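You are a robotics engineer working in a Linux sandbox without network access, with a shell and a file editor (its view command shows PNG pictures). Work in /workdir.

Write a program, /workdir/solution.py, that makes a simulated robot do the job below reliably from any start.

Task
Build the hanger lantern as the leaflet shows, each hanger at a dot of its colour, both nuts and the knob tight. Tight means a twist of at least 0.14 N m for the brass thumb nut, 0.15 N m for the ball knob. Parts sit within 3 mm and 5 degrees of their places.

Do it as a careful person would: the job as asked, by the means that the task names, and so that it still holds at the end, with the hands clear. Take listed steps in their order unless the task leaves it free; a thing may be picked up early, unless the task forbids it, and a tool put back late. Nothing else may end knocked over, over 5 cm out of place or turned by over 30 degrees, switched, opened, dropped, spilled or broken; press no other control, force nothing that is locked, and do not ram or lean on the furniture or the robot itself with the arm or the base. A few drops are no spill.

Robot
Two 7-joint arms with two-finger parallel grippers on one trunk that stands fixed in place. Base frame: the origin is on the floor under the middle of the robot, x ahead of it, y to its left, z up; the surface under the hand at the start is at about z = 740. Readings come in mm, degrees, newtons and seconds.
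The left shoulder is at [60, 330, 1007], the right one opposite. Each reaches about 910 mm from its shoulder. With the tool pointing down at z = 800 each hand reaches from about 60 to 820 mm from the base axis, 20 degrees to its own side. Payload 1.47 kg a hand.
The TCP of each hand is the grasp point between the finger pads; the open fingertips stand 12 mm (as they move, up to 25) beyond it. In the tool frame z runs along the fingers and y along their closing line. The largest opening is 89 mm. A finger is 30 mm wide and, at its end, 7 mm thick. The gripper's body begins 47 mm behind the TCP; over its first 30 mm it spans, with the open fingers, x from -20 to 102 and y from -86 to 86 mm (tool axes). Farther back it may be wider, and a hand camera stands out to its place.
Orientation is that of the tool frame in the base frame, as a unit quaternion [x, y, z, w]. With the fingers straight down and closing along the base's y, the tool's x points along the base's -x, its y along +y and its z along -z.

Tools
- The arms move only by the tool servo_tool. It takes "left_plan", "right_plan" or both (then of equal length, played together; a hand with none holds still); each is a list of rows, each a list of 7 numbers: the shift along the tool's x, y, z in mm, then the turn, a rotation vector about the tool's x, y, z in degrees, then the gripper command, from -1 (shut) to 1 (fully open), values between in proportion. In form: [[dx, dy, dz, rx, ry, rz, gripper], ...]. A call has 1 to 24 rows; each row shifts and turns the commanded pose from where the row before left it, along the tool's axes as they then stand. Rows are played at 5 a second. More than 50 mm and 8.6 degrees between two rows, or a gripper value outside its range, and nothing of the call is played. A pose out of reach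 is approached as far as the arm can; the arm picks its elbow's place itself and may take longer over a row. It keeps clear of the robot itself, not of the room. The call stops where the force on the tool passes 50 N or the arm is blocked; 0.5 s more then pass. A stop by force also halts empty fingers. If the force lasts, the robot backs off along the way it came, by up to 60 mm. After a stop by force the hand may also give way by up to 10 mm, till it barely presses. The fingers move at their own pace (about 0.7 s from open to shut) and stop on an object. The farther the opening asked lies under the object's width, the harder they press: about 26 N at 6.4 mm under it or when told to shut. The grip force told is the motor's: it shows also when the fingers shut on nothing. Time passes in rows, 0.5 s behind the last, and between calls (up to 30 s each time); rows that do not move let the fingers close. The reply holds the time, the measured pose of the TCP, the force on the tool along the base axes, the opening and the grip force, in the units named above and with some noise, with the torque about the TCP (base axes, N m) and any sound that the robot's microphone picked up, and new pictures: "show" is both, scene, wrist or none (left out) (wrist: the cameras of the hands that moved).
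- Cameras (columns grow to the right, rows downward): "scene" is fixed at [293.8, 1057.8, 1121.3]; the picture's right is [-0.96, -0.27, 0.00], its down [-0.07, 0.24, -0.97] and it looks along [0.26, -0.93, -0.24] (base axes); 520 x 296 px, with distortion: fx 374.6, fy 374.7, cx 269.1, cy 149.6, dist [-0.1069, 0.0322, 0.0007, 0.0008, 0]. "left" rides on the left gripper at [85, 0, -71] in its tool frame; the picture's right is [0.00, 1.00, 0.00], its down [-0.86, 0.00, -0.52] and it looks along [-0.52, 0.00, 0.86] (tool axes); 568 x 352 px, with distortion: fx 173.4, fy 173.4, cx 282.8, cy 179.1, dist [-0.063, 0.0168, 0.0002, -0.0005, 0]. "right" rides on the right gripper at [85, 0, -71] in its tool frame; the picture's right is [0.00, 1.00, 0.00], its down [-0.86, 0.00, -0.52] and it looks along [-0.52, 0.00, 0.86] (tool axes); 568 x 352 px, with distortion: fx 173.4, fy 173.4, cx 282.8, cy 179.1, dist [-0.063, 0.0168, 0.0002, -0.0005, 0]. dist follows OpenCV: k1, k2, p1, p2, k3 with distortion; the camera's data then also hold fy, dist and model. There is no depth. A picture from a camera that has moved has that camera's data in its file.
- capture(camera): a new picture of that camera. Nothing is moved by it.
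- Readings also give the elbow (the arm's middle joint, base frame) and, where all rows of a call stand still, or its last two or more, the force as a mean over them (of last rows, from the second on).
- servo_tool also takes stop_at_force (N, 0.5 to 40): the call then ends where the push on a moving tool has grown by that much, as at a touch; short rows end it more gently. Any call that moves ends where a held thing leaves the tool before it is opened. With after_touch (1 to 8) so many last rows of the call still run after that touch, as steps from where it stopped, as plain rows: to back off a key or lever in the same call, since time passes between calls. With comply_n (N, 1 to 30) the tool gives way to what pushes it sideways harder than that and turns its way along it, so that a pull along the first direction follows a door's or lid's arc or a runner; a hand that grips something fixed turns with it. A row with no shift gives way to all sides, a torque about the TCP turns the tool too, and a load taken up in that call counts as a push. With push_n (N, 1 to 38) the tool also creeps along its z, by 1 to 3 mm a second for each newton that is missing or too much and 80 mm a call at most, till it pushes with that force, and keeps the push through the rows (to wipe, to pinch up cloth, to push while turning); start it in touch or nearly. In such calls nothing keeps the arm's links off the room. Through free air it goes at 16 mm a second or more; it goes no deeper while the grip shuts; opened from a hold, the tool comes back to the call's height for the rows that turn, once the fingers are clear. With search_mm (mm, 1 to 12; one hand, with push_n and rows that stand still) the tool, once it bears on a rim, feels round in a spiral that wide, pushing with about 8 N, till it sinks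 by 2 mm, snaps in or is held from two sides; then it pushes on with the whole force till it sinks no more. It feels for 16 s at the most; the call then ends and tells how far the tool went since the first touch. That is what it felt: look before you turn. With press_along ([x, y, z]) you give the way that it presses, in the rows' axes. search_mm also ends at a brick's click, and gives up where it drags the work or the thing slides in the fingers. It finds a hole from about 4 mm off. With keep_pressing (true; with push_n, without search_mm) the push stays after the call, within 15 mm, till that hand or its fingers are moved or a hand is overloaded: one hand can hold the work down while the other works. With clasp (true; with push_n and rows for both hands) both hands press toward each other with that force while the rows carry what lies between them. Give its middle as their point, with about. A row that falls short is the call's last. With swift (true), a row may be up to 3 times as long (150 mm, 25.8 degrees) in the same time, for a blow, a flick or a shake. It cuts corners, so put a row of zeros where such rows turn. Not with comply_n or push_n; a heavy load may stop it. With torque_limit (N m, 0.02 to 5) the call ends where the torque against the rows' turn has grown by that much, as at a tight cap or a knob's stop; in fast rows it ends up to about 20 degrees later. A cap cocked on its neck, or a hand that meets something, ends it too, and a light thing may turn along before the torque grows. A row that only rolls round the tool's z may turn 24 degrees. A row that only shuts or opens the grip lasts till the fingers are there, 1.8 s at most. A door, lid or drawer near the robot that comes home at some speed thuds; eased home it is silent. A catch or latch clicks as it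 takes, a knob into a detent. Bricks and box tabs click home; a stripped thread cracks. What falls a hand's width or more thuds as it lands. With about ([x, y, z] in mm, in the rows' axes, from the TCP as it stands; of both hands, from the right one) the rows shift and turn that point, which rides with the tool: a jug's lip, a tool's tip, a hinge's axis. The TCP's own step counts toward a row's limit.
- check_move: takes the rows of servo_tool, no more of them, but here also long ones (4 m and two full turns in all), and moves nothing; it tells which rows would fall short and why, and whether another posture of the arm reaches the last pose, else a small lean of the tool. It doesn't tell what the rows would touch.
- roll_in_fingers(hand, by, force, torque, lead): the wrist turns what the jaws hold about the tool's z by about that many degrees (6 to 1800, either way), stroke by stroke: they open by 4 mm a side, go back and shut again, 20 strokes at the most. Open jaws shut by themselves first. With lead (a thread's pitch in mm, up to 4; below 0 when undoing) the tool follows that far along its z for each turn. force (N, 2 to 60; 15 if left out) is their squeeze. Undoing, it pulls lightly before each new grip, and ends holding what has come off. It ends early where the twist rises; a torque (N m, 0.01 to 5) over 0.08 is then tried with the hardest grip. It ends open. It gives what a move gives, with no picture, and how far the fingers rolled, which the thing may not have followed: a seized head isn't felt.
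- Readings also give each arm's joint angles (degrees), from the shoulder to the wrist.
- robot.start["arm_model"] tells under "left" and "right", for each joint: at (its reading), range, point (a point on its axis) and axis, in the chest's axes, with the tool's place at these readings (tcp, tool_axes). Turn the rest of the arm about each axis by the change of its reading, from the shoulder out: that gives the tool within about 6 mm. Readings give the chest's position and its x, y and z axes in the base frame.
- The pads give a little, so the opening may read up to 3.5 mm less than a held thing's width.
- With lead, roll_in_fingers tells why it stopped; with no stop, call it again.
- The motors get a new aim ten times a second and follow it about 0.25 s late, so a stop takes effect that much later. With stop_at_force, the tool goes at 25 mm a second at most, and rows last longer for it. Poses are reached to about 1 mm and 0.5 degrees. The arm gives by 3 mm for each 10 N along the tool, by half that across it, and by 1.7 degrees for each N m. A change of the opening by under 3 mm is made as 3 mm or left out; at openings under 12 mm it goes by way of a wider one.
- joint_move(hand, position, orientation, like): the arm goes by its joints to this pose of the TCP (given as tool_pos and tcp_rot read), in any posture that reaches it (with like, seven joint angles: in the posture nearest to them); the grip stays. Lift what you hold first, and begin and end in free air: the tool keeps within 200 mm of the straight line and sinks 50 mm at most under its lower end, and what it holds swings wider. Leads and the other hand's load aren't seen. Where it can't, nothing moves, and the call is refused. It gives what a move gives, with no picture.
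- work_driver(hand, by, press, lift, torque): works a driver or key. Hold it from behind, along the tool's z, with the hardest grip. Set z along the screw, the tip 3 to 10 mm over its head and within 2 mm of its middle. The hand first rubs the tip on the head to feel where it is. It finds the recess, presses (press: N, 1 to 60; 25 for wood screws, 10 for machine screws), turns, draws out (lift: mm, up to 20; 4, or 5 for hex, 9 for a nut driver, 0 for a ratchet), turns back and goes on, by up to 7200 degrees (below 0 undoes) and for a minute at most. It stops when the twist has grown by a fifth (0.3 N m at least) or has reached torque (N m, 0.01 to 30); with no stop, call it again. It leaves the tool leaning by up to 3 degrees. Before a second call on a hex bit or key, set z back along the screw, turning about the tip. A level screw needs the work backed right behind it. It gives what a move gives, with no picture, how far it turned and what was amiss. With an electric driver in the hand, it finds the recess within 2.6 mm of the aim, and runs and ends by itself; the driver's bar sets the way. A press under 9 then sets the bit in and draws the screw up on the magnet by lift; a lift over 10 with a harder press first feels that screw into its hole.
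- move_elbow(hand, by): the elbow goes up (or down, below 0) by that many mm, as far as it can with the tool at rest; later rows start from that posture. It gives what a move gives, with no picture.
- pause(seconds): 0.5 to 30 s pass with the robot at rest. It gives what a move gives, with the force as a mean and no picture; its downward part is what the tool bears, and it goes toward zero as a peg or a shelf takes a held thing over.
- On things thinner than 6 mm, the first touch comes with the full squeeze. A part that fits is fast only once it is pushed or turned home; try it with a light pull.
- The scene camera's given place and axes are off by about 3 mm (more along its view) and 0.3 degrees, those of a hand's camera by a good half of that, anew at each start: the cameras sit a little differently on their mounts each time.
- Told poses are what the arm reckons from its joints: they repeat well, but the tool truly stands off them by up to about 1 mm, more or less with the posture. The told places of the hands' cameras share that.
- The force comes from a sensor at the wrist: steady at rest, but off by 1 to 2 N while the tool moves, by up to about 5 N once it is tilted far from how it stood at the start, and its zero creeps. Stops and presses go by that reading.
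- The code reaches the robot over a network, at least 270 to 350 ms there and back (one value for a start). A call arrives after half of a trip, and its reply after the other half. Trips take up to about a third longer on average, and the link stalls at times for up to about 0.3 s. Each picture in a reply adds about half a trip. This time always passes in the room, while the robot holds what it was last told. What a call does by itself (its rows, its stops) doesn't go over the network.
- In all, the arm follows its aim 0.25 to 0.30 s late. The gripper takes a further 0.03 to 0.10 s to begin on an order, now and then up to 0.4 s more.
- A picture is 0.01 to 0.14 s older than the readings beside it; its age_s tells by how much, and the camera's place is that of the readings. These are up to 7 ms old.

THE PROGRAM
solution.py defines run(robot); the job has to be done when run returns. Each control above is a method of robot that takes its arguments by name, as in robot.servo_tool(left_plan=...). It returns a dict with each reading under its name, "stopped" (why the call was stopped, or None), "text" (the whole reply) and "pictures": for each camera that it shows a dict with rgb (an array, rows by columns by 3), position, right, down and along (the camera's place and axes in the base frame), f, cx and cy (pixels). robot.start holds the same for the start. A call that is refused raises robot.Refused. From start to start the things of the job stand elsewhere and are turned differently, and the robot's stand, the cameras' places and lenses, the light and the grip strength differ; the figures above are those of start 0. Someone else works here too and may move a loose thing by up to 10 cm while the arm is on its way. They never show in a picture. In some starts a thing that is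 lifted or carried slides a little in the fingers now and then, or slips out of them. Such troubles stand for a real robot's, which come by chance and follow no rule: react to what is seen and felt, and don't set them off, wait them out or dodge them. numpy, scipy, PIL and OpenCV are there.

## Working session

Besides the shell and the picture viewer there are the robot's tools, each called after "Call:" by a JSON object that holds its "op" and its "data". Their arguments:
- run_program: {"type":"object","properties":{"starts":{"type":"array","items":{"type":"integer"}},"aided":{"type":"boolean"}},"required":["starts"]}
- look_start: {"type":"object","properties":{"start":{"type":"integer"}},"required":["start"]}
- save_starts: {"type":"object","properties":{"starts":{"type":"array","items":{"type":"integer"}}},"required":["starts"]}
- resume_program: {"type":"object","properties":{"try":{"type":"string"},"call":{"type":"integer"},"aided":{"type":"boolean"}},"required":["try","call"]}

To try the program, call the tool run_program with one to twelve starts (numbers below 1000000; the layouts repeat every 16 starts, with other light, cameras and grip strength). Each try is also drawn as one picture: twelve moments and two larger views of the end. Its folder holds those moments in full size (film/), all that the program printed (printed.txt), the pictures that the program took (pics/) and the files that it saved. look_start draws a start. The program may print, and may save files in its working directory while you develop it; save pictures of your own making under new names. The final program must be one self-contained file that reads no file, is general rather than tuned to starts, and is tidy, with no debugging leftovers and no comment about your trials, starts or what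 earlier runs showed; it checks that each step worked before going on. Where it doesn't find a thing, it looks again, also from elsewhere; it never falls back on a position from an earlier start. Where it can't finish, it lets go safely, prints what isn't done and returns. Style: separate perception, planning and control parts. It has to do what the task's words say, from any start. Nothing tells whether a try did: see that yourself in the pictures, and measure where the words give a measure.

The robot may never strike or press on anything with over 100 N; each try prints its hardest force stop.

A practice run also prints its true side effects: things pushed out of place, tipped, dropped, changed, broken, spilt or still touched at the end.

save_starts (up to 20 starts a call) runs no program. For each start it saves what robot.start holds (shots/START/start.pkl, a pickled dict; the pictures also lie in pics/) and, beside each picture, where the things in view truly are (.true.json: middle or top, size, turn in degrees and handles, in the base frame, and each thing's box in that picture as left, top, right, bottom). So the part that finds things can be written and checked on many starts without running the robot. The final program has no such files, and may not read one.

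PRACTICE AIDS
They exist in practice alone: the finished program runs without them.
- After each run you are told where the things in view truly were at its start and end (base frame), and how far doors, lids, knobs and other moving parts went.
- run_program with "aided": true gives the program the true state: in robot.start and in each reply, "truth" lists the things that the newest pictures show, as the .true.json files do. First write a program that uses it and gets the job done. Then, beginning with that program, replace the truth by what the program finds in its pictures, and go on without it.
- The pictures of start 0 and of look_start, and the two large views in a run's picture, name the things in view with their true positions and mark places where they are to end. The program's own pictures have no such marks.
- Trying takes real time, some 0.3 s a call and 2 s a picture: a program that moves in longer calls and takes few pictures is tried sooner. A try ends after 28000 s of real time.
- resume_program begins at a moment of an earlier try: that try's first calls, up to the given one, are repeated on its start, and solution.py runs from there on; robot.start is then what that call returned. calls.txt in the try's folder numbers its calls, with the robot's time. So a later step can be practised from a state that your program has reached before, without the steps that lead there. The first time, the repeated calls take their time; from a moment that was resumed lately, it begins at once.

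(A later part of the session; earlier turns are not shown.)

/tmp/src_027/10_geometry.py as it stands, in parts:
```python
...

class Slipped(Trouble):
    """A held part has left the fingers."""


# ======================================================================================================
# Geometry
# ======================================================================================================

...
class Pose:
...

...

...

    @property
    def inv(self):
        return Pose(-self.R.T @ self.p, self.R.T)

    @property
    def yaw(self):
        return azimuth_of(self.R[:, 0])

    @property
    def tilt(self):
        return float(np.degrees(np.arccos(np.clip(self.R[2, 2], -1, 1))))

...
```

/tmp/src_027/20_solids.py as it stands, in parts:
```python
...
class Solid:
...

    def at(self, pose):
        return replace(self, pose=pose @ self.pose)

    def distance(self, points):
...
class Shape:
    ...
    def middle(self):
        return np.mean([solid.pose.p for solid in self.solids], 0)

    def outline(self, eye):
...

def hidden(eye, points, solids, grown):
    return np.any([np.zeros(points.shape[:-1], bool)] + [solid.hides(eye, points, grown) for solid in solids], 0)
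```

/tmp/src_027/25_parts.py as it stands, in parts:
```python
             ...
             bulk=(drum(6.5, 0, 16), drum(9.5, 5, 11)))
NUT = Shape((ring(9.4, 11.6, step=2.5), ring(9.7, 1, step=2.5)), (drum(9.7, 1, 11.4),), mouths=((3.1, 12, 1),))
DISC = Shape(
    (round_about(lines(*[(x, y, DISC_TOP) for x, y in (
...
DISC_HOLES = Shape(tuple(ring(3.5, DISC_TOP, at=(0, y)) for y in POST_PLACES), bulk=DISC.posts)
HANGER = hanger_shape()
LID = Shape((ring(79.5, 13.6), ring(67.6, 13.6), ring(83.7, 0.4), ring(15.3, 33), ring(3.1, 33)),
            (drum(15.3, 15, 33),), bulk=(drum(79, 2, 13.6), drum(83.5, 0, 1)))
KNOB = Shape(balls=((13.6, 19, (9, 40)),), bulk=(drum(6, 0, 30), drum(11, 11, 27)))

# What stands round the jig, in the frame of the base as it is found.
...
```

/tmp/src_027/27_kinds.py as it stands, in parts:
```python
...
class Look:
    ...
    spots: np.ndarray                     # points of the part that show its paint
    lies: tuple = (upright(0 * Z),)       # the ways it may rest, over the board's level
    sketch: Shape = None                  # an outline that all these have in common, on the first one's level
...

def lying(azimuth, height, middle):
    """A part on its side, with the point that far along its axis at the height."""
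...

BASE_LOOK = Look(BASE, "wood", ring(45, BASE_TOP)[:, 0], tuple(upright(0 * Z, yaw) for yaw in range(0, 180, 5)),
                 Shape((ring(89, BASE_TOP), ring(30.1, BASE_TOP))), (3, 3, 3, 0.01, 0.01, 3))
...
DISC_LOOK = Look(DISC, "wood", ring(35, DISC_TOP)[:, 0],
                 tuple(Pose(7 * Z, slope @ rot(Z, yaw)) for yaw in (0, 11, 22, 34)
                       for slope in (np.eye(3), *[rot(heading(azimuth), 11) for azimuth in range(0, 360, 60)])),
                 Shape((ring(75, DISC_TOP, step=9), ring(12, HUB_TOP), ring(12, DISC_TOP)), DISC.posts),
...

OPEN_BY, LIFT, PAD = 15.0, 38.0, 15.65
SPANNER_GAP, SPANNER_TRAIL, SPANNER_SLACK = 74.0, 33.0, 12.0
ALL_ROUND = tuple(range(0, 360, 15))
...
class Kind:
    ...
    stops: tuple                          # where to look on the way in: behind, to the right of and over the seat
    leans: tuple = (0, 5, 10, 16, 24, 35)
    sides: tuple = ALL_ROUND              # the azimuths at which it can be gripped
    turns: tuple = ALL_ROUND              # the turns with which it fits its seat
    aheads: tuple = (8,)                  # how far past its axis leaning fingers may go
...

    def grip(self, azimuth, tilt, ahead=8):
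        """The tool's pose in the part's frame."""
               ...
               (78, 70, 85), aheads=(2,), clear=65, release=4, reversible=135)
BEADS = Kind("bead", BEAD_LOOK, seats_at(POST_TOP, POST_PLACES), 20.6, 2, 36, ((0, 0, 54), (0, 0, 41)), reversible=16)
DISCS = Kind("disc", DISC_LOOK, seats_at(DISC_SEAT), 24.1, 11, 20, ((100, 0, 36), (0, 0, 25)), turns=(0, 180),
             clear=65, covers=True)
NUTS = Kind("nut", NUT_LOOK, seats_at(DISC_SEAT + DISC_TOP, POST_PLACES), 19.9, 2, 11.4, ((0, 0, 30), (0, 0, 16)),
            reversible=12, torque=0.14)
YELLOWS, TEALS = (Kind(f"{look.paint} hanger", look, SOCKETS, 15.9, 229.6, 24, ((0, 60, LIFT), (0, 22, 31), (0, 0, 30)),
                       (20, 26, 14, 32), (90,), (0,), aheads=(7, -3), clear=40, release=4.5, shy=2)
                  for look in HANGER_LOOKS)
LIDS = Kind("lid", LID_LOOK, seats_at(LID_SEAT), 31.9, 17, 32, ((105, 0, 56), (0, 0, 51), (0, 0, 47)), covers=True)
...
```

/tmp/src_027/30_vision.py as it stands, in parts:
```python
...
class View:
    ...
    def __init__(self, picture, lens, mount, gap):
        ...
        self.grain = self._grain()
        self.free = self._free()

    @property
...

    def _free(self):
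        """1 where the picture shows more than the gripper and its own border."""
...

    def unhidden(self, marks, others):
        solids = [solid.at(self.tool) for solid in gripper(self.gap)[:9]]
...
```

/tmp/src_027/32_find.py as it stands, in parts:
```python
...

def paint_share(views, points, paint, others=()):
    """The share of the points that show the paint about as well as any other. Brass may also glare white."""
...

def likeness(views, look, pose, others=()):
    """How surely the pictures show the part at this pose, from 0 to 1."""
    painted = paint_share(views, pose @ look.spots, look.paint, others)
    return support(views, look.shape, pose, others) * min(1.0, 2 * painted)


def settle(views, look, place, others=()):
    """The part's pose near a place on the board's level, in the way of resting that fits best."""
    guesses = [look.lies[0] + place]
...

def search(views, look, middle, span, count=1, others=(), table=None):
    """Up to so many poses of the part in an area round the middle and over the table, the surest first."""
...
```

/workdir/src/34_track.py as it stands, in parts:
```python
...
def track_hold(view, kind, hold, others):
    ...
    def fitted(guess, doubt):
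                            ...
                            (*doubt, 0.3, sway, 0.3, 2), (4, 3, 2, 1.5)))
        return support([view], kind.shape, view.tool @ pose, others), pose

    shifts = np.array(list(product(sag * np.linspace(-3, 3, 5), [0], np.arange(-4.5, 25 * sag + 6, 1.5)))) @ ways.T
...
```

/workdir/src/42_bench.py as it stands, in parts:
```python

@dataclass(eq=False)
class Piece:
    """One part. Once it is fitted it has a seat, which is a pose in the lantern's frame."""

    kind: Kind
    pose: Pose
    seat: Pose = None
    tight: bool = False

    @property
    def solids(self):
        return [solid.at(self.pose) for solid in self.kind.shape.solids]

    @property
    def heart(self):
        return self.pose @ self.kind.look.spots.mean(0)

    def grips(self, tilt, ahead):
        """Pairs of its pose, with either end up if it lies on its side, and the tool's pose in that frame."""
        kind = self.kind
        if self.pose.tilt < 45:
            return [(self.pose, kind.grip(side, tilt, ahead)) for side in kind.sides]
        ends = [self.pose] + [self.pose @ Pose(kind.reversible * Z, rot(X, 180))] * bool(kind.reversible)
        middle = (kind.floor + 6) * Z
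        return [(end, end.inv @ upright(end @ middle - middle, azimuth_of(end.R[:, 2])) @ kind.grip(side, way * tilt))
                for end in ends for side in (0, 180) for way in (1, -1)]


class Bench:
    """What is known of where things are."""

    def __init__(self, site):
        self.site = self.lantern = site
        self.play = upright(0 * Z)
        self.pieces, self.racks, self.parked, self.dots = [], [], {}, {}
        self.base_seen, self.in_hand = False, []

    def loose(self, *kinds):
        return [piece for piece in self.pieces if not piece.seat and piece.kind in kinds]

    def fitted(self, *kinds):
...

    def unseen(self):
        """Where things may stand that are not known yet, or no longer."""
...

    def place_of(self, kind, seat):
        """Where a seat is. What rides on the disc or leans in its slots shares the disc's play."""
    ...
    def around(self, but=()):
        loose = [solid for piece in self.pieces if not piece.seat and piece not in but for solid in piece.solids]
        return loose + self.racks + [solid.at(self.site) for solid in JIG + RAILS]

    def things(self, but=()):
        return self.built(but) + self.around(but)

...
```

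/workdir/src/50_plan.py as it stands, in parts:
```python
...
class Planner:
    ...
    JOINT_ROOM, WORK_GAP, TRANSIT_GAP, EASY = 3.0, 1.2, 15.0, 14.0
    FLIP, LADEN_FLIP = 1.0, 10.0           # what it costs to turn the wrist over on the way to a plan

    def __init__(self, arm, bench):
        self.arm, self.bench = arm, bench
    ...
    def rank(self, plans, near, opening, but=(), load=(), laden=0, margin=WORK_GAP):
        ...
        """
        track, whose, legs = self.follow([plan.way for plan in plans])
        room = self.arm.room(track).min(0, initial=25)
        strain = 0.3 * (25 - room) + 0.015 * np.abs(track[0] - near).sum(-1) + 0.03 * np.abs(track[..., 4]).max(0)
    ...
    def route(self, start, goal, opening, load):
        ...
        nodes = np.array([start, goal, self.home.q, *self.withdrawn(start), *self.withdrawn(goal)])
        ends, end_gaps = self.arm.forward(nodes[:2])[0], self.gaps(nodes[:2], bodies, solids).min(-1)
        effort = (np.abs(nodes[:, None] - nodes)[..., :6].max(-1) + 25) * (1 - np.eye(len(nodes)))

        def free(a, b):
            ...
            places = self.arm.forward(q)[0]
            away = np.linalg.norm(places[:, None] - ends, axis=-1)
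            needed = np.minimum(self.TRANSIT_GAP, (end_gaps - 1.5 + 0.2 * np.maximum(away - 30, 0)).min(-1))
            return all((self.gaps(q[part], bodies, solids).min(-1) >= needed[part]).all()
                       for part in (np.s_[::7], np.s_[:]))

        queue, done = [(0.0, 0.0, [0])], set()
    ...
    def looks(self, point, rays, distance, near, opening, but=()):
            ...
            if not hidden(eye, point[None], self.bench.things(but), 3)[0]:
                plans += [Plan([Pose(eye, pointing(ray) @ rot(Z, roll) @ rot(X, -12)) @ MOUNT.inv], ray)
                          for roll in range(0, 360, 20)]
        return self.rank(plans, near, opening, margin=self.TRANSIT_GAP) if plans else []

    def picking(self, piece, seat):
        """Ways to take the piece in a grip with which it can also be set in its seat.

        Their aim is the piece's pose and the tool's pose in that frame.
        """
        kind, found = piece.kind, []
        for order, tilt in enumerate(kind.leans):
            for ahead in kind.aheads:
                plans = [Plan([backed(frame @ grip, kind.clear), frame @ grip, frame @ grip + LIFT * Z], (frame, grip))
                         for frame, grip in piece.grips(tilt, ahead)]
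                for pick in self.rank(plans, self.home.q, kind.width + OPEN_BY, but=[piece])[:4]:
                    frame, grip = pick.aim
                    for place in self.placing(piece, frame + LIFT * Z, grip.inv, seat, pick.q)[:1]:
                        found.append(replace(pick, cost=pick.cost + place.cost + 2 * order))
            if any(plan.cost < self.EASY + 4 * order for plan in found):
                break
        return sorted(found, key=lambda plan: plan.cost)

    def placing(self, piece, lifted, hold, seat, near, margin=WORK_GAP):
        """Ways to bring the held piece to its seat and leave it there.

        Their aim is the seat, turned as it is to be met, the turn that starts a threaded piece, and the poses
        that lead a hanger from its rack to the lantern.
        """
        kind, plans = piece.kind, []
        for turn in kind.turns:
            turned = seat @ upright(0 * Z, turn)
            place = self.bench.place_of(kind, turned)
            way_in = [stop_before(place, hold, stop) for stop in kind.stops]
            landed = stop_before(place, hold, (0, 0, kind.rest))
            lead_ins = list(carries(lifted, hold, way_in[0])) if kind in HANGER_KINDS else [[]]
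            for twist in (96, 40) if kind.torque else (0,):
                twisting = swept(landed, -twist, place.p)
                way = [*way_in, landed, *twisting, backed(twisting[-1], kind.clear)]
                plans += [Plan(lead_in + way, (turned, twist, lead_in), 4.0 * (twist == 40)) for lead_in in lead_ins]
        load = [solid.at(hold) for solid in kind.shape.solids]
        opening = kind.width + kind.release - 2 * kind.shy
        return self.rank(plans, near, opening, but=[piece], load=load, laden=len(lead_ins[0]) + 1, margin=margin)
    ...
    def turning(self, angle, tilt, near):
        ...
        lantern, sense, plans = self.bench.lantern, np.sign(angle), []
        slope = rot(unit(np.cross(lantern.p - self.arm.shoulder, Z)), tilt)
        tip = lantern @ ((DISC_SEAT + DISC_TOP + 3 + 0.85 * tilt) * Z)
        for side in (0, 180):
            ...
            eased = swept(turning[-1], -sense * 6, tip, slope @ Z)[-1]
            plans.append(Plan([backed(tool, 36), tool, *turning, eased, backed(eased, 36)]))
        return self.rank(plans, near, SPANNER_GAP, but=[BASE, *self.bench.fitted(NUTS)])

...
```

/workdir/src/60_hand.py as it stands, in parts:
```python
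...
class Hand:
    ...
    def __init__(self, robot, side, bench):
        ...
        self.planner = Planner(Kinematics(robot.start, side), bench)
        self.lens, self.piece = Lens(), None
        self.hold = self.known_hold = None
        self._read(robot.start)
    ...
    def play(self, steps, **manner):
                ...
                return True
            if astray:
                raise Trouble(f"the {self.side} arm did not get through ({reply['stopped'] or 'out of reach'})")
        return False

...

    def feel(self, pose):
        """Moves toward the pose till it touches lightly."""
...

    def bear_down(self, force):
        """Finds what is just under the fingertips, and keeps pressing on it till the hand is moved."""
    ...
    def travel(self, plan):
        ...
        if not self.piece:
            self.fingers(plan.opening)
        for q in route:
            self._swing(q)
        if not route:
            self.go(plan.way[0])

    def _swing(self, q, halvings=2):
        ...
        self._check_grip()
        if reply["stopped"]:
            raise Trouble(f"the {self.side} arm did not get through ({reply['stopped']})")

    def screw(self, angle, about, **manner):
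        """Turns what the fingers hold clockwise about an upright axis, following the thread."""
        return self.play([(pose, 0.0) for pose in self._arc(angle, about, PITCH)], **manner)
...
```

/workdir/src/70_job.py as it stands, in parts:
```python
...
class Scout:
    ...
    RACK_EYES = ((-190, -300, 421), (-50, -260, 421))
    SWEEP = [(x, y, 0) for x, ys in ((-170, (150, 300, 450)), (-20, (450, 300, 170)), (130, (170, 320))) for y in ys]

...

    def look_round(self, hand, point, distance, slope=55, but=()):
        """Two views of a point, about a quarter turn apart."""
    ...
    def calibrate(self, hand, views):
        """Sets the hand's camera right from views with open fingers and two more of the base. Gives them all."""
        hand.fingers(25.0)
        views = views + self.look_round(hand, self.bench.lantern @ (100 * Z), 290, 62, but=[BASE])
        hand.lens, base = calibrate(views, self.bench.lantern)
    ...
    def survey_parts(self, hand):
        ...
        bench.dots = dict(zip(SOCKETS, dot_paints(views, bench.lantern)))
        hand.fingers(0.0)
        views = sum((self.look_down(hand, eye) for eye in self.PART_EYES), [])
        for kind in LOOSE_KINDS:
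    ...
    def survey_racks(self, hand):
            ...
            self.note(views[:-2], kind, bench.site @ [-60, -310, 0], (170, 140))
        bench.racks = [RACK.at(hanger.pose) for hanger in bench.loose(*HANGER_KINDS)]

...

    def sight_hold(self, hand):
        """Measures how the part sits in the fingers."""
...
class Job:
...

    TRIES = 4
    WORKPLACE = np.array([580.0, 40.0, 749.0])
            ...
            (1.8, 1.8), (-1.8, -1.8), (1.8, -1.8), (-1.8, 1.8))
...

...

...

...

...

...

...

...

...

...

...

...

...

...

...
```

```bash
cd /workdir && cat > /tmp/e.py <<'EOF'
from ed import edit
edit('src/10_geometry.py',
('''class Slipped(Trouble):
    """A held part has left the fingers."""
''','''class Slipped(Trouble):
    """A held part has left the fingers."""


class OutOfReach(Trouble):
    """An arm could not follow a line to its end."""
'''))
edit('src/20_solids.py',
('''    def at(self, pose):
        return replace(self, pose=pose @ self.pose)
''','''    @property
    def top(self):
        return self.pose.p[2] + self.half[2]

    def at(self, pose):
        return replace(self, pose=pose @ self.pose)

    def overhang(self, point):
        """How far the point is outside the ground plan of this upright solid."""
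        return self.distance(flat(point) + self.pose.p[2] * Z)
'''),
('''        return np.mean([solid.pose.p for solid in self.solids], 0)
''','''        return max(self.solids, key=lambda solid: solid.half[0]).pose.p
'''),
('''def hidden(eye,''','''def lowest(solids, pose):
    """The height of the solids' lowest point when they are carried to the pose."""
    return min(solid.at(pose).skin(4)[:, 2].min() for solid in solids)


def hidden(eye,'''))
edit('src/25_parts.py',
(('NUT = Shape(','DISC = Shape('),'''NUT = Shape((ring(9.15, 12, step=2.5), ring(9.9, 3.4, step=2.5), ring(7, 0, step=2.5)), (drum(9.9, 3.4, 11.2),),
            mouths=((3.2, 12, 1), (3.2, 0, -1)), bulk=(drum(7, 0, 3.4),))
'''),
('''HANGER = hanger_shape()
''','''HANGER = hanger_shape()
HANGER_SPINE = np.concatenate([lines((0, 0, end), (0, 0, 28 + 0.776 * end), (68, 0, 125), step=14)[:, 0] for end in (0, 250)]
                              + [lines((-4.5, 0, 32), (-4.5, 0, 218))[:, 0]])
'''),
('''KNOB = Shape(balls=((13.6, 19, (9, 40)),), bulk=(drum(6, 0, 30), drum(11, 11, 27)))
''','''KNOB = Shape((ring(6.5, 0, step=2.5),), (drum(6.5, 0, 7),), ((13.6, 19, (9, 40)),), bulk=(drum(6, 7, 30), drum(11, 11, 27)))
'''))
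edit('src/27_kinds.py',
('''# the ways it may rest, over the board's level''','''# the ways it may rest on a level top'''),
(('def lying(','BASE_LOOK'),'''def lying(azimuth, height, middle, tilt=90):
    """A part on its side, with the point that far along its axis at the height."""
    axes = rot(Z, azimuth) @ rot(Y, tilt)
    return Pose(height * Z - axes @ (middle * Z), axes)


def toppled(look, height, step, tilt=90, other_ways=()):
    """The look of a round part that may also lie on its side, with its middle at this height."""
    middle = look.shape.middle[2]
    lies = (*look.lies, *other_ways, *[lying(azimuth, height, middle, tilt) for azimuth in range(0, 360, step)])
    return replace(look, spots=ring(0.6 * height, middle)[:, 0], lies=lies, doubt=(3, 3, 3, 0.01, 0.01, 3))


SLOPES = (np.eye(3), *[rot(heading(azimuth), 11) for azimuth in range(0, 360, 60)])
'''),
('''tuple(Pose(7 * Z, slope @ rot(Z, yaw)) for yaw in (0, 11, 22, 34)
                       for slope in (np.eye(3), *[rot(heading(azimuth), 11) for azimuth in range(0, 360, 60)])),''',
'''tuple(Pose(7 * Z, slope @ rot(Z, yaw)) for yaw in (0, 11, 22, 34) for slope in SLOPES),'''),
('''
OPEN_BY, LIFT, PAD''','''FALLEN_LOOKS = {
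    CANDLE_LOOK: toppled(CANDLE_LOOK, 22.3, 12), SLEEVE_LOOK: toppled(SLEEVE_LOOK, 29.1, 12),
    NUT_LOOK: toppled(NUT_LOOK, 9.9, 24, other_ways=[lying(0, 6, 6, 180)]),
    KNOB_LOOK: replace(toppled(KNOB_LOOK, 13.6, 30, 67), sketch=Shape(balls=((13.6, 15, (-20, 40)),))),
    LID_LOOK: replace(LID_LOOK, lies=tuple(Pose(7 * Z, slope) for slope in SLOPES), doubt=(3, 3, 5, 5, 5, 0.01))}

OPEN_BY, LIFT, PAD'''),
('''    sides: tuple = ALL_ROUND ''','''    low_leans: tuple = (55, 35, 48, 62, 40, 28)
    sides: tuple = ALL_ROUND '''),
('''    leans: tuple = (0, 5, 10, 16, 24, 35)
    low_leans: tuple = (55, 35, 48, 62, 40, 28)
''','''    leans: tuple = (0, 5, 10, 16, 24, 35)         # how far the fingers may lean from upright to take it
    low_leans: tuple = (55, 35, 48, 62, 40, 28)   # the same when it lies on its side
'''),
('''((0, 0, 54), (0, 0, 41)), reversible=16)''','''((0, 0, 54), (0, 0, 41)),
             low_leans=(0, 5, 10, 16, 24, 35, 48), reversible=16)'''),
('''            reversible=12, torque=0.14)''','''            torque=0.14)'''),
('''                       (20, 26, 14, 32), (90,), (0,), aheads=(7, -3), clear=40, release=4.5, shy=2)
''','''                       (20, 26, 14, 32), (58, 52, 68, 42, 33, 25), (90,), (0,), aheads=(7, -3), clear=40, release=4.5,
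                       shy=2, reversible=HANGER_LENGTH)
'''))
edit('src/30_vision.py',
('''        self.free = self._free()
''','''        self.free = self.clear_of([solid.at(self.tool) for solid in gripper(gap)[:9]])
'''),
(('    def _free(self):','    def unhidden('),'''    def clear_of(self, solids):
        """1 where the picture shows none of the solids, nor its own border."""
        clear = np.zeros(self.rgb.shape[:2], np.float32)
        clear[4:-4, 4:-4] = 1
        for solid in solids:
            points = solid.skin(20)
            points = points[(self.pose.inv @ points)[:, 2] > 15]
            if len(points):
                cv2.fillConvexPoly(clear, cv2.convexHull(self.project(points).round().astype(np.int32)), 0)
        return clear

'''))
edit('src/32_find.py',
(('def paint_share(','def likeness('),'''def painted(colours, paint, slack):
    """Which of the colours are, within the slack, as near to the paint as to any other. Brass may also glare white."""
    tints = np.log((colours[..., [0, 2]] + 8) / (colours[..., [1]] + 8))
    off = {name: np.linalg.norm(tints[..., None, :] - samples, axis=-1).min(-1) for name, samples in PAINTS.items()}
    shown = np.min([off[name] for name in BLENDS.get(paint, [paint])], 0) <= np.min(list(off.values()), 0) + slack
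    return shown | (paint == "brass") & (colours.min(-1) > 227)


def paint_share(views, points, paint, others=()):
    colours = np.concatenate([view.colours(points[~hidden(view.pose.p, points, others, 1)]) for view in views])
    return painted(colours, paint, 0.05).sum() / (len(colours) + 1)


'''),
('''    painted = paint_share(views, pose @ look.spots, look.paint, others)
    return support(views, look.shape, pose, others) * min(1.0, 2 * painted)
''','''    share = paint_share(views, pose @ look.spots, look.paint, others)
    return support(views, look.shape, pose, others) * min(1.0, 2 * share)
'''),
('''near a place on the board's level, in''','''near a place on a level top, in'''),
(('def search(',None),'''def search(views, look, middle, span, count=1, others=(), floor=None):
    """Up to so many scores and poses of the part round the middle, on its level and over the floor, the surest first."""
    outlines = [(look.sketch, upright(look.lies[0].p))] if look.sketch else [(look.shape, lie) for lie in look.lies]
    peaks = [(score, peak, peak.p - lie.p) for shape, lie in outlines
             for score, peak in scan(views, shape, lie + middle, span, 3, 1.2) if not floor or floor.overhang(peak.p) < 0]
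    found = []
    for _, peak, place in sorted(peaks, key=first, reverse=True)[:60]:
        heart = peak @ look.spots.mean(0)
        taken = [*others, *[solid.at(pose) for _, pose in found for solid in look.shape.solids]]
        if (all(solid.distance(heart) > 4 for solid in taken)
                and paint_share(views, peak @ look.spots, look.paint, others) > 0.3):
            pose = settle(views, look, place, others)
            apart = all(solid.distance(pose @ look.spots.mean(0)) > 4 for solid in taken)
            found.append((apart * likeness(views, look, pose, others), pose))
        if len(found) > count + 2 or sum(score > CERTAIN for score, _ in found) >= count:
            break
    return sorted([pair for pair in found if pair[0] > LIKELY], key=first, reverse=True)[:count]


def paint_map(view, paint, others):
    """For each pixel, 1 on the paint and down to -1 far from it; 0 where a known thing may be in the way."""
    clear = cv2.erode(view.clear_of(others), np.ones((5, 5))) * view.free
    shown = painted(cv2.GaussianBlur(view.rgb, (0, 0), 0.8), paint, 0.0) * clear > 0
    shown = cv2.morphologyEx(shown.astype(np.uint8), cv2.MORPH_OPEN, np.ones((2, 2)))
    nearness = cv2.GaussianBlur(np.maximum(1 - cv2.distanceTransform(1 - shown, cv2.DIST_L2, 3) / 5, -1), (0, 0), 1.0)
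    return np.where(clear > 0, nearness, np.maximum(nearness, 0))


def search_fallen_hanger(views, look, middle, span, others):
    """The score and pose, if any, of a hanger that lies or leans in any way round a point of the board.

    Many guesses each feel their way to where the spine lies on the paint; the best are then fitted to the edges.
    """
    random, maps = np.random.default_rng(0), [paint_map(view, look.paint, others) for view in views]

    def merit(points):
        shown = np.mean([sample(field, view.project(points)) for view, field in zip(views, maps)], 0)
        height = points[..., 2] - middle[2]
        return (shown - 0.0005 * height - 0.1 * np.maximum(TABLE_LEVEL - height, 0)).mean(-1)

    def spines(places, axes):
        return places[:, None] + HANGER_SPINE @ axes.swapaxes(1, 2)

    def turns(spread):
        return Rotation.from_rotvec(random.normal(size=(len(spread), 3)) * spread[:, None], degrees=True).as_matrix()

    points = middle + random.uniform((-span, -span, 0), (span, span, 1), (30000, 3)) ** [1, 1, 4] * [1, 1, 230]
    points = np.repeat(points[np.argsort(-merit(points[:, None]))[:500]], 50, 0)
    axes = Rotation.from_euler("z", random.uniform(0, 360, (len(points), 1)), degrees=True).as_matrix()
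    axes = turns(random.choice([5, 5, 15, 60], len(points))) @ axes @ rot(X, 90)
    places = points - np.einsum("nij,nj->ni", axes, random.choice(HANGER_SPINE, len(points)))
    merits = merit(spines(places, axes))
    for count, rounds in ((600, 40), (60, 150)):
        best = np.argsort(-merits)[:count]
        places, axes, merits = places[best], axes[best], merits[best]
        for _ in range(rounds):
            spread = random.choice([0.5, 1.5, 4, 10], count)
            turn, pivots = turns(spread), spines(places, axes)[:, random.integers(len(HANGER_SPINE))]
            moved = pivots + np.einsum("nij,nj->ni", turn, places - pivots) + random.normal(size=(count, 3)) * spread[:, None]
            scores = merit(spines(moved, turn @ axes))
            better = scores > merits
            places[better], axes[better], merits[better] = moved[better], (turn @ axes)[better], scores[better]
    poses = [fit(views, HANGER, Pose(places[i], axes[i]), (3, 3, 3, 2, 2, 2), others) for i in np.argsort(-merits)[:6]]
    score, pose = max([(likeness(views, replace(look, spots=HANGER_SPINE), pose, others), pose) for pose in poses], key=first)
    return [(score, pose)] if score > LIKELY else []
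'''))
edit('src/34_track.py',
('''        return support([view], kind.shape, view.tool @ pose, others), pose
''','''        aside, _, drop = (pose @ (hold.inv @ pads) - pads) @ ways
        return support([view], kind.shape, view.tool @ pose, others) - 0.03 * aside ** 2 - 0.0025 * abs(drop) / sag, pose
'''))
edit('src/42_bench.py',
(('@dataclass(eq=False)\nclass Piece','class Bench'),'''@dataclass(eq=False)
class Piece:
    """One part. Once it is fitted it has a seat, which is a pose in the lantern's frame."""

    kind: Kind
    pose: Pose
    sure: bool = False                    # whether its pose is known well enough to reach for it
    stray: bool = False                   # whether it has been lost, and so may rest in any way
    fallen: bool = False                  # whether it has to be stood up before it can be fitted
    seat: Pose = None
    tight: bool = False

    @property
    def solids(self):
        return [solid.at(self.pose) for solid in self.kind.shape.solids]

    @property
    def heart(self):
        return self.pose @ (HANGER_SPINE if self.kind in HANGER_KINDS else self.kind.look.spots).mean(0)

    @property
    def standing(self):
        return self.pose.tilt < 45 and not self.fallen

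    @property
    def upside_down(self):
        return self.pose.tilt > 135

    def grips(self, tilt):
        """Pairs of its pose, with either end up if it doesn't stand, and the tool's pose in that frame."""
        kind = self.kind
        if self.standing:
            return [(self.pose, kind.grip(side, tilt, ahead)) for side in kind.sides for ahead in kind.aheads]
        grips = []
        for end in [self.pose] + [kind.reversed(self.pose)] * bool(kind.reversible):
            waist, along = end @ ((kind.floor + 6) * Z), azimuth_of(end.R[:, 2])
            depth = min(waist[2] - lowest(kind.shape.solids, end) - 2, 0.35 * kind.width)
            if kind in HANGER_KINDS:
                frames = [end.R @ rot(X, way) @ rot(Z, 90) for way in (90, -90)]
            else:
                frames = [rot(Z, along + yaw) for yaw in (range(0, 180, 15) if self.upside_down else [0])]
            grips += [(end, end.inv @ Pose(waist - (kind.floor + depth) * axes[:, 2], axes) @ kind.grip(side, way * tilt))
                      for axes in frames for side in (0, 180) for way in (1, -1)]
        return [(end, grip) for end, grip in grips if grip.R[2, 2] < 0.01 or self.upside_down]


'''),
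('''        self.pieces, self.racks, self.parked, self.dots = [], [], {}, {}
''','''        self.pieces, self.slots, self.parked, self.dots = [], [], {}, {}
'''),
(('    def unseen(self):','    def place_of('),'''    def astray(self, kind):
        return self.lacking(kind) or any(piece.stray and not piece.sure for piece in self.loose(kind))

    def unseen(self):
        """Where things may stand that are not known yet, or no longer."""
        if not self.base_seen:
            return [WHOLE_AREA]
        return [area for area, kinds in ((PARTS_AREA, (CANDLES, SLEEVES)), (RACKS_AREA, HANGER_KINDS))
                if any(map(self.astray, kinds))]

    def floors(self):
        """The solids on whose level tops a part may come to rest."""
        roofs = [piece.kind.shape.bulk[0].at(piece.pose) for piece in self.fitted(DISCS, LIDS)]
        return [TABLE.at(self.site), BOARD.at(self.site), BASE.bulk[0].at(self.lantern), *roofs[-1:]]

    def under(self, point):
        """Where something that falls from the point lands."""
        tops = [floor.top for floor in self.floors() if floor.overhang(point) < 0 and floor.top < point[2] + 5]
        return flat(point) + max(tops, default=self.site.p[2]) * Z

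    def lose(self, piece):
        """Notes that the piece is no longer where it was, but perhaps somewhere under that place."""
        piece.pose = upright(self.under(piece.pose.p), piece.pose.yaw)
        piece.seat, piece.sure, piece.stray = None, False, True

    def stray(self, kind, pose):
        """A piece for a part that was lost and is seen at this pose."""
        pose = kind.reversed(pose) if kind.reversible and pose.tilt > 90 else pose
        if kind in HANGER_KINDS:
            fallen = pose.tilt > 6 or all(np.linalg.norm(pose.p - slot.p) > 8 for slot in self.slots)
        else:
            fallen = pose.tilt > 45 and kind is not BEADS
        return Piece(kind, pose, stray=True, fallen=fallen)

    def free_slots(self):
        return [slot for slot in self.slots
                if all(np.linalg.norm(piece.pose.p - slot.p) > 20 or piece.fallen for piece in self.loose(*HANGER_KINDS))]

'''),
('''        return loose + self.racks + [solid.at(self.site) for solid in JIG + RAILS]

    def things(self, but=()):
''','''        racks = [RACK.at(slot) for slot in self.slots if RACK not in but]
        return loose + racks + [solid.at(self.site) for solid in JIG + RAILS]

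    def things(self, but=()):
'''))
edit('src/27_kinds.py',
('''    def grip(self, azimuth''','''    def reversed(self, pose):
        return pose @ Pose(self.reversible * Z, rot(X, 180))

    def grip(self, azimuth'''))
edit('src/50_plan.py',
('''    FLIP, LADEN_FLIP = 1.0, 10.0           # what it costs to turn the wrist over on the way to a plan
''','''    FLIP, LADEN_FLIP = 1.0, 10.0           # what it costs to turn the wrist over on the way to a plan
    SPARE_SPOTS = ((-145, 0, 0), (-130, 120, 0), (-30, 165, 0), (70, 170, 0), (-100, 220, 0), (20, 260, 0))
'''),
('''self.gaps(nodes[:2], bodies, solids).min(-1)
''','''self.gaps(nodes[:2], bodies, solids)
        end_gaps = np.minimum(end_gaps, np.maximum(end_gaps.min(-1, keepdims=True), self.WORK_GAP))
'''),
('''            away = np.linalg.norm(places[:, None] - ends, axis=-1)
            needed = np.minimum(self.TRANSIT_GAP, (end_gaps - 1.5 + 0.2 * np.maximum(away - 30, 0)).min(-1))
            return all((self.gaps(q[part], bodies, solids).min(-1) >= needed[part]).all()
                       for part in (np.s_[::7], np.s_[:]))
''','''            away = np.linalg.norm(places[:, None] - ends, axis=-1, keepdims=True)
            needed = np.minimum(self.TRANSIT_GAP, (end_gaps - 1.5 + 0.2 * np.maximum(away - 30, 0)).min(1))
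            return all((self.gaps(q[part], bodies, solids) >= needed[part]).all() for part in (np.s_[::7], np.s_[:]))
'''),
(('    def picking(self','    def placing('),'''    def picking(self, piece, seat):
        """Ways to take the piece in a grip with which it can also be set in its seat, or stood up if it has fallen.

        Their aim is the piece's pose and the tool's pose in that frame.
        """
        kind, found = piece.kind, []
        for order, tilt in enumerate(kind.leans if piece.standing else kind.low_leans):
            plans = [Plan([backed(frame @ grip, kind.clear), frame @ grip, frame @ grip + LIFT * Z], (frame, grip))
                     for frame, grip in piece.grips(tilt)]
            for pick in self.rank(plans, self.home.q, kind.width + OPEN_BY, but=[piece])[:4]:
                frame, grip = pick.aim
                onward = (self.standing(piece, grip.inv, pick.q) if piece.fallen
                          else self.placing(piece, frame + LIFT * Z, grip.inv, seat, pick.q))
                found += [replace(pick, cost=pick.cost + place.cost + 2 * order) for place in onward[:1]]
            if any(plan.cost < self.EASY + 4 * order for plan in found):
                break
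        return sorted(found, key=lambda plan: plan.cost)

    def standing(self, piece, hold, near, margin=WORK_GAP):
        """Ways to stand up a held piece that had fallen: a hanger in a rack, anything else on the board or table.

        One that was upside down is only laid on its side. Their aim is the piece's pose once it touches down.
        """
        kind, bench, load = piece.kind, self.bench, [solid.at(hold) for solid in piece.kind.shape.solids]
        if kind in HANGER_KINDS:
            tools, above = [slot @ hold.inv for slot in bench.free_slots()], kind.entry + 4
        else:
            tilt = np.degrees(np.arctan2(hold.R[0, 2], -hold.R[2, 2]))
            tilt, above = tilt - 90 * np.sign(tilt) * piece.upside_down, 4
            height = -lowest(load + gripper(kind.width)[:8], Pose(0 * Z, lean(0, tilt)))
            spots = [bench.under(flat(piece.heart) + bench.site.p[2] * Z), *bench.site @ self.SPARE_SPOTS]
            tools = [Pose(spot + height * Z, lean(yaw, tilt)) for spot in spots for yaw in range(0, 360, 30)]
        plans = [Plan([tool + LIFT * Z, tool + above * Z, tool + 2 * Z, backed(tool, kind.clear)], tool @ hold)
                 for tool in tools]
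        return self.rank(plans, near, kind.width + kind.release, but=[piece], load=load, laden=1, margin=margin)

'''),
('''        slope = rot(unit(np.cross(lantern.p - self.arm.shoulder, Z)), tilt)
''','''        inward = unit(flat(self.arm.shoulder - lantern.p))
        slope = rot(np.cross(Z, inward), tilt)
'''),
('''            plans.append(Plan([backed(tool, 36), tool, *turning, eased, backed(eased, 36)]))
''','''            plans.append(Plan([backed(tool, 36), tool, *turning, eased, backed(eased, 36), backed(eased, 64) + 30 * inward]))
'''),
('''                plans += [Plan([Pose(eye, pointing(ray) @ rot(Z, roll) @ rot(X, -12)) @ MOUNT.inv], ray)
                          for roll in range(0, 360, 20)]
        return self.rank(plans, near, opening, margin=self.TRANSIT_GAP) if plans else []
''','''                plans += [Plan([Pose(eye, pointing(ray) @ rot(Z, roll) @ rot(X, -12)) @ MOUNT.inv], ray)
                          for roll in range(0, 360, 20)]
        return self.rank(plans, near, opening, margin=self.TRANSIT_GAP)
'''),
('''        track, whose, legs = self.follow([plan.way for plan in plans])
''','''        if not plans:
            return []
        track, whose, legs = self.follow([plan.way for plan in plans])
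'''))
edit('src/60_hand.py',
('''        self.lens, self.piece = Lens(), None
''','''        self.lens, self.partner, self.piece = Lens(), None, None
'''),
('''            if astray:
                raise Trouble(f"the {self.side} arm did not get through ({reply['stopped'] or 'out of reach'})")
''','''            if reply["stopped"]:
                raise Trouble(f"the {self.side} arm did not get through ({reply['stopped']})")
            if astray:
                raise OutOfReach(f"the {self.side} arm does not reach far enough")
'''),
('''    def feel(self, pose):''','''    def leave(self, *poses):
        """Moves away from the work, as far as the arm reaches."""
        with suppress(OutOfReach):
            self.go(*poses, pace=10)

    def feel(self, pose):'''),
('''    def bear_down(self''','''    def shape_fingers(self, opening):
        """Sets the opening of the empty fingers, and makes sure that they stay empty."""
        self.fingers(opening)
        if self.gap > opening + 3:
            self.fingers(min(self.gap + OPEN_BY, FULLY_OPEN))
            self.leave(backed(self.aim, 30))
            raise Trouble(f"something was between the fingers of the {self.side} hand")

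    def bear_down(self'''),
('''            self.fingers(plan.opening)
        for q in route:
            self._swing(q)
        if not route:
            self.go(plan.way[0])
''','''            self.shape_fingers(plan.opening)
        for q in route:
            self._swing(q)
        if not route:
            self.go(plan.way[0])

    def park(self):
        home = self.planner.home
        if np.linalg.norm(self.pose.p - home.way[0].p) > 5:
            self.travel(home)
        self.planner.stay(home)

    def alone(self):
        """This hand, once the other one is out of its way."""
        self.partner.park()
        return self
'''))
edit('src/70_job.py',
(('    SWEEP = [','    def look_round('),'''    SWEEP = [*product((-170, -20, 130), (-470, -320, -170, 150, 300, 450), [0]), (-170, 0, 0), (0, 0, 0), (170, 0, 0)]

    def __init__(self, bench, hands):
        self.bench, self.hands = bench, hands

    def by_nearness(self, point):
        return sorted(self.hands, key=lambda hand: np.linalg.norm(hand.planner.arm.shoulder - point))

    def look_down(self, hand, eye):
        """A view of what lies under this point of the site, from straight above or nearly so."""
        ground = self.bench.site @ flat(eye)
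        for farther, rays in product((1, 1.5), ([-Z], rays_down(78), rays_down(64))):
            for _, plan in feasible([(hand, hand.planner.looks(ground, rays, farther * eye[2], hand.posture, hand.opening))]):
                hand.travel(plan)
                return [hand.look()]
        return []

'''),
('''        hand.fingers(25.0)
''','''        hand.shape_fingers(25.0)
'''),
('''        hand.fingers(0.0)
        views = sum(''','''        hand.shape_fingers(0.0)
        views = sum('''),
(('        bench.racks = [','    def sight_hold('),'''        for hanger in bench.loose(*HANGER_KINDS):
            hanger.sure = True
            bench.slots.append(hanger.pose)

    def note(self, views, kind, middle, span, stray=False):
        """Adds to the bench such parts of the kind as it lacks and the views show in this area."""
        bench = self.bench
        lacking, others = bench.lacking(kind), bench.things([RACK])
        if not (lacking and views):
            return []
        if stray:
            found = [bench.stray(kind, pose) for _, pose in self.strays(views, kind, middle, span, others)[:1]]
        else:
            found = [Piece(kind, pose) for _, pose in search(
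                views, kind.look, flat(middle) + bench.site.p[2] * Z, span, lacking, others, TABLE.at(bench.site))]
        bench.pieces += found
        return found

    def strays(self, views, kind, middle, span, others):
        """Scores and poses for a part that may rest in any way and on any top, the surest first."""
        bench, look = self.bench, FALLEN_LOOKS.get(kind.look, kind.look)
        if kind in HANGER_KINDS:
            middle = flat(middle) + bench.site.p[2] * Z
            return search_fallen_hanger(views, look, middle, span + 130, [*others, LEAFLET.at(bench.site)])
        found = [search(views, look, flat(middle) + floor.top * Z, span, 1, others, floor)
                 for floor in bench.floors() if floor.overhang(middle) < span]
        return sorted(sum(found, []), key=first, reverse=True)

    def inspect(self, piece, moves=2):
        """Replaces a piece by what close views show where it should be, or nearby."""
        bench, kind = self.bench, piece.kind
        hand = self.by_nearness(piece.heart)[0].alone()
        hand.shape_fingers(min(kind.width + OPEN_BY, 45.0))
        views = self.look_round(hand, piece.heart, kind.viewed_from, but=[piece])
        bench.pieces.remove(piece)
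        for seen in self.note(views, kind, piece.heart, 30, piece.stray) or self.note(views, kind, piece.heart, 140, True):
            seen.sure = not moves or np.linalg.norm(flat(seen.heart - piece.heart)) < 0.15 * kind.viewed_from
            if not seen.sure:
                self.inspect(seen, moves - 1)

    def locate(self, kind):
        """A loose part of the kind: one that was lost, or else the nearest. Missing ones are looked for first."""
        bench = self.bench
        unswept, last_seen = list(self.SWEEP), bench.site @ [-20, 250, 0]
        while True:
            if not bench.lacking(kind):
                piece = min(bench.loose(kind), key=lambda piece: np.linalg.norm(piece.pose.p - bench.site.p) - 1e4 * piece.stray)
                if piece.sure:
                    return piece
                last_seen = piece.heart
                self.inspect(piece)
            elif unswept:
                unswept.sort(key=lambda spot: np.linalg.norm(bench.site @ spot - last_seen))
                spot = unswept.pop(0)
                hand = self.by_nearness(bench.site @ spot)[0].alone()
                self.note(self.look_down(hand, spot + 1.3 * kind.viewed_from * Z), kind, bench.site @ spot, 130, True)
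            else:
                raise Trouble(f"a {kind.name} is not to be seen")

'''),
(('    TRIES = 4','    WORKPLACE'),'''    TRIES = 8
'''),
(('        self.scout = Scout(self.bench)','    def advance('),'''        self.left, self.right = self.hands = [Hand(robot, side, self.bench) for side in ("left", "right")]
        self.left.partner, self.right.partner = self.right, self.left
        self.scout = Scout(self.bench, self.hands)
        self.surveyed = False

    def survey(self):
        self.scout.survey_parts(self.left)
        self.scout.survey_racks(self.right.alone())
        self.surveyed = True

'''),
(('    def advance(','    def take('),'''    def advance(self):
        """Does the next thing that is to do."""
        if not self.surveyed:
            return self.survey()
        for kind in LEAFLET_ORDER:
            for piece in self.bench.fitted(kind):
                if kind.torque and not piece.tight:
                    return self.tighten(piece)
            if len(self.bench.fitted(kind)) < kind.count:
                return self.add(kind)

    def build(self):
        """Goes on to the end. A step that fails is begun anew from what is then to be seen, a number of times."""
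        most, idle = 0, 0
        while self.undone():
            try:
                self.advance()
            except Trouble as trouble:
                print(f"Trying again, as {trouble}.")
            progress = sum(bool(piece.seat) + piece.tight for piece in self.bench.pieces)
            most, idle = max(most, progress), 0 if progress > most else idle + 1
            if idle > self.TRIES:
                raise Trouble("the work does not get on")
        for hand in self.hands:
            hand.park()

    def add(self, kind):
        """Fits one more part of the kind, or stands one up that has fallen."""
        if kind is LIDS:
            self.turn_lantern(self.bench.site.yaw, 8.0)
        piece = self.scout.locate(kind)
        if piece.fallen:
            seat, hands = None, self.scout.by_nearness(piece.heart)
        elif kind in HANGER_KINDS:
            seat, hands = self.present_dot(kind), [self.right]
        else:
            seat, hands = self.bench.free_seats(kind)[0], self.hands
        hand, plan = first_plan((hand, hand.planner.picking(piece, seat)) for hand in hands)
        try:
            self.move(hand.alone(), piece, plan, seat)
        except Slipped:
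            self.withdraw(hand, piece)
            if not seat or np.linalg.norm(flat(piece.pose.p - self.bench.place_of(kind, seat).p)) > 8:
                self.bench.lose(piece)
                raise
            piece.seat = seat
        if seat:
            self.confirm(hand, piece, kind.rest)

    def move(self, hand, piece, picking, seat):
        """Takes the piece to its seat or, without one, stands it up. If that fails, it is put back."""
        trail = []
        try:
            self.take(hand, piece, picking)
            if seat:
                self.bring(hand, seat, trail)
            else:
                self.stand_up(hand)
        except Trouble:
            if hand.piece:
                self.put_back(hand, picking, trail)
            raise

'''),
('''        if not seen:
            raise Trouble(f"the {kind.name} is no longer where it was")
        frame, piece.pose = seen @ piece.pose.inv @ frame, seen
''','''        piece.sure = False
        if not seen:
            raise Trouble(f"the {kind.name} is no longer where it was")
        frame, piece.pose = seen @ piece.pose.inv @ frame, seen
'''),
('''        hand.go(grasp + LIFT * Z, pace=10)
        self.scout.sight_hold(hand)
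''','''        if hand.go(grasp + LIFT * Z, pace=10, stop_at_force=self.CAUGHT):
            hand.go(grasp, pace=10)
            self.let_go(hand)
            raise Trouble(f"the {kind.name} is caught on something")
        self.scout.sight_hold(hand)
'''),
('''    SEATED = 3.3
''','''    SEATED, CAUGHT = 3.3, 7.0
'''),
('''            if hop not in gauge and height < (kind.entry - 1.3 if kind.torque else self.SEATED):
                return
''','''            if kind.torque and not height > kind.rest - 3 and hop not in gauge:
                raise Trouble(f"the {kind.name} does not meet the thread")
            if hop not in gauge and height < (kind.entry - 1.3 if kind.torque else self.SEATED):
                return
'''),
(('    def put_back(','    def let_go('),'''    def stand_up(self, hand):
        piece = hand.piece
        _, plan = first_plan((hand, hand.planner.standing(piece, hand.hold, hand.posture, margin))
                             for margin in (Planner.WORK_GAP, -3.0))
        self.set_down(hand, plan, plan.aim)
        piece.pose, piece.fallen = plan.aim, False
        self.let_go(hand)

    def set_down(self, hand, plan, place):
        """Carries the held part to the plan's first pose and lowers it to its place under that."""
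        hand.travel(plan)
        for hop in self.HOPS[1:]:
            self.scout.sight_hold(hand)
            hand.creep(stop_before(place, hand.hold, (*hop, LIFT - 8)))
            if not self.sink(hand, place, stop_before(place, hand.hold, (*hop, -14))) > 10:
                return
            hand.go(stop_before(place, hand.hold, (*hop, LIFT - 8)), pace=5)
        raise Trouble(f"the {hand.piece.kind.name} does not come down in its place")

    def put_back(self, hand, picking, trail):
        """Goes back along the trail and sets the held part down where it was taken, or else on what is under it."""
        piece = hand.piece
        try:
            hand.go(*trail[::-1], pace=8)
            self.set_down(hand, replace(picking, way=picking.way[-1:], q=hand.planner.end_of(picking)), picking.aim[0])
        except Trouble:
            if not hand.piece:
                raise
            with suppress(OutOfReach):
                hand.go(hand.aim - 400 * Z, pace=4, stop_at_force=3)
            piece.pose = hand.pose @ hand.hold
        piece.stray = True
        self.let_go(hand)

'''),
('''        hand.go(backed(aside, kind.clear), pace=10)
''','''        hand.leave(backed(aside, kind.clear))
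'''),
('''        if not piece.tight:
            piece.seat, piece.pose = None, seen or piece.pose
        piece.tight = False
''','''        if piece.tight:
            piece.tight = False
        elif seen and kind not in HANGER_KINDS:
            piece.seat, piece.pose, piece.sure = None, seen, True
        else:
            bench.lose(piece)
'''),
('''            self.park(hand)
            helper.go(helper.aim + 7 * Z, pressing.way[0], pace=10)
            self.park(helper)
''','''            hand.park()
            helper.leave(helper.aim + 7 * Z, pressing.way[0])
            helper.park()
'''),
('''        for hand in self.hands:
            self.park(hand)
        for tilt, angle''','''        for hand in self.hands:
            hand.park()
        for tilt, angle'''),
('''                    self.park(helper)
''','''                    helper.park()
'''),
('''            hand.go(backed(hand.aim, kind.clear), pace=10)
''','''            hand.leave(backed(hand.aim, kind.clear - 10))
'''),
('''        for _ in range(self.TRIES):
            angle''','''        for _ in range(4):
            angle'''),
('''            self.use(hand).travel(plan)
''','''            hand.alone().travel(plan)
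'''),
('''            above, down, *turning, eased, clear = (pose''','''            above, down, *turning, raised, clear = (pose'''),
('''            hand.go(*turning, eased)
            hand.go(clear, pace=10)
            bench.set_lantern(upright(bench.lantern.p, bench.lantern.yaw + angle), bench.play)
            self.scout.sight(hand, turns=(0, -4, 4, -8, 8))
''','''            hand.go(*turning)
            bench.set_lantern(upright(bench.lantern.p, bench.lantern.yaw + angle), bench.play)
            hand.leave(raised)
            self.scout.sight(hand, turns=(0, -4, 4, -8, 8))
            hand.leave(clear)
'''),
('''    def finish(self):
        for hand in self.hands:
            self.park(hand)

''',''),
('''                self.park(hand)

    def undone''','''                hand.park()

    def undone'''))
edit('src/27_kinds.py',
('''    @property
    def rest(self):''','''    @property
    def viewed_from(self):
        """How far off a camera sees it best."""
        return 170 if self.small else 360 if self.shape is HANGER else 230

    @property
    def rest(self):'''))
EOF
PYTHONPATH=. python /tmp/e.py && ./b.sh final && grep -n "self.use\|self.park\|\.racks" src/*.py; ls t*.py; sed -n 1,40p t7.py
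```

```text
2079 solution.py
src/42_bench.py:55:        self.pieces, self.slots, self.parked, self.dots = [], [], {}, {}
src/42_bench.py:138:        return self.things(but) + room + sum((body for other, body in self.parked.items() if other is not arm), [])
t1.py
t10.py
t11.py
t12.py
t13.py
t14.py
t15.py
t16.py
t17.py
t18.py
t19.py
t2.py
t20.py
t21.py
t22.py
t23.py
t24.py
t25.py
t26.py
t27.py
t28.py
t29.py
t3.py
t4.py
t5.py
t6.py
t7.py
t8.py
t9.py
from dev import *
out=[]
for s in eval(sys.argv[1]):
    vs=survey_views(s);t=time.time();line=''
    (sc,B),=search(vs[3:],BASE_LOOK,V(590,50,749),(180,180));line+=f'base {sc:.2f} {B.p-V(*base(s),749)} {B.yaw:.1f} {time.time()-t:.1f}s';oth=[x.at(B) for x in BASE.solids+JIG+RAILS]
    for name,look,n in (('sleeve',SLEEVE_LOOK,1),('candle',CANDLE_LOOK,1),('lid',LID_LOOK,1),('disc',DISC_LOOK,1),('knob',KNOB_LOOK,1),('nut',NUT_LOOK,2),('bead',BEAD_LOOK,2)):
        t=time.time();f=search(vs,look,V(*base(s),749.5)+[-10,250,0],(250,320),n+1,oth);line+=f' ;{name}'
        T=[np.array(x['centre']) for x in truth(s) if name in x['name']]
        for i,(sc,p) in enumerate(f):
            c=p@V(0,0,{'sleeve':67.5,'candle':50,'lid':17,'disc':33,'knob':16,'nut':6,'bead':8}[name])
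            e=min((c-x for x in T),key=np.linalg.norm) if T else c-B.p
            line+=f' {sc:.2f}'+(f'{e.round(0)}' if np.linalg.norm(e)>2 and name!='knob' and (i<n or name=='bead') else '')+(f' tilt {p.tilt:.0f} az {azimuth_of(p.R[:,2]):.0f}' if p.tilt>2 else '')
            if name=='bead' and (i==2 or sc<.45): out+=[(v,[(BEAD,p,oth)]) for v in vs if len(visible(v,BEAD,p,oth))>3][:4]
            if i<n: oth=oth+[x.at(p) for x in look.shape.solids]
        if name=='disc': line+=f" yaw {wrap(with_holes(vs,f[0][1]).yaw+90-[x['yaw'] for x in truth(s) if 'disc' in x['name']][0],180):.1f}"
    print(s,line)
draw(out,size=180,cols=10,pad=14)
```

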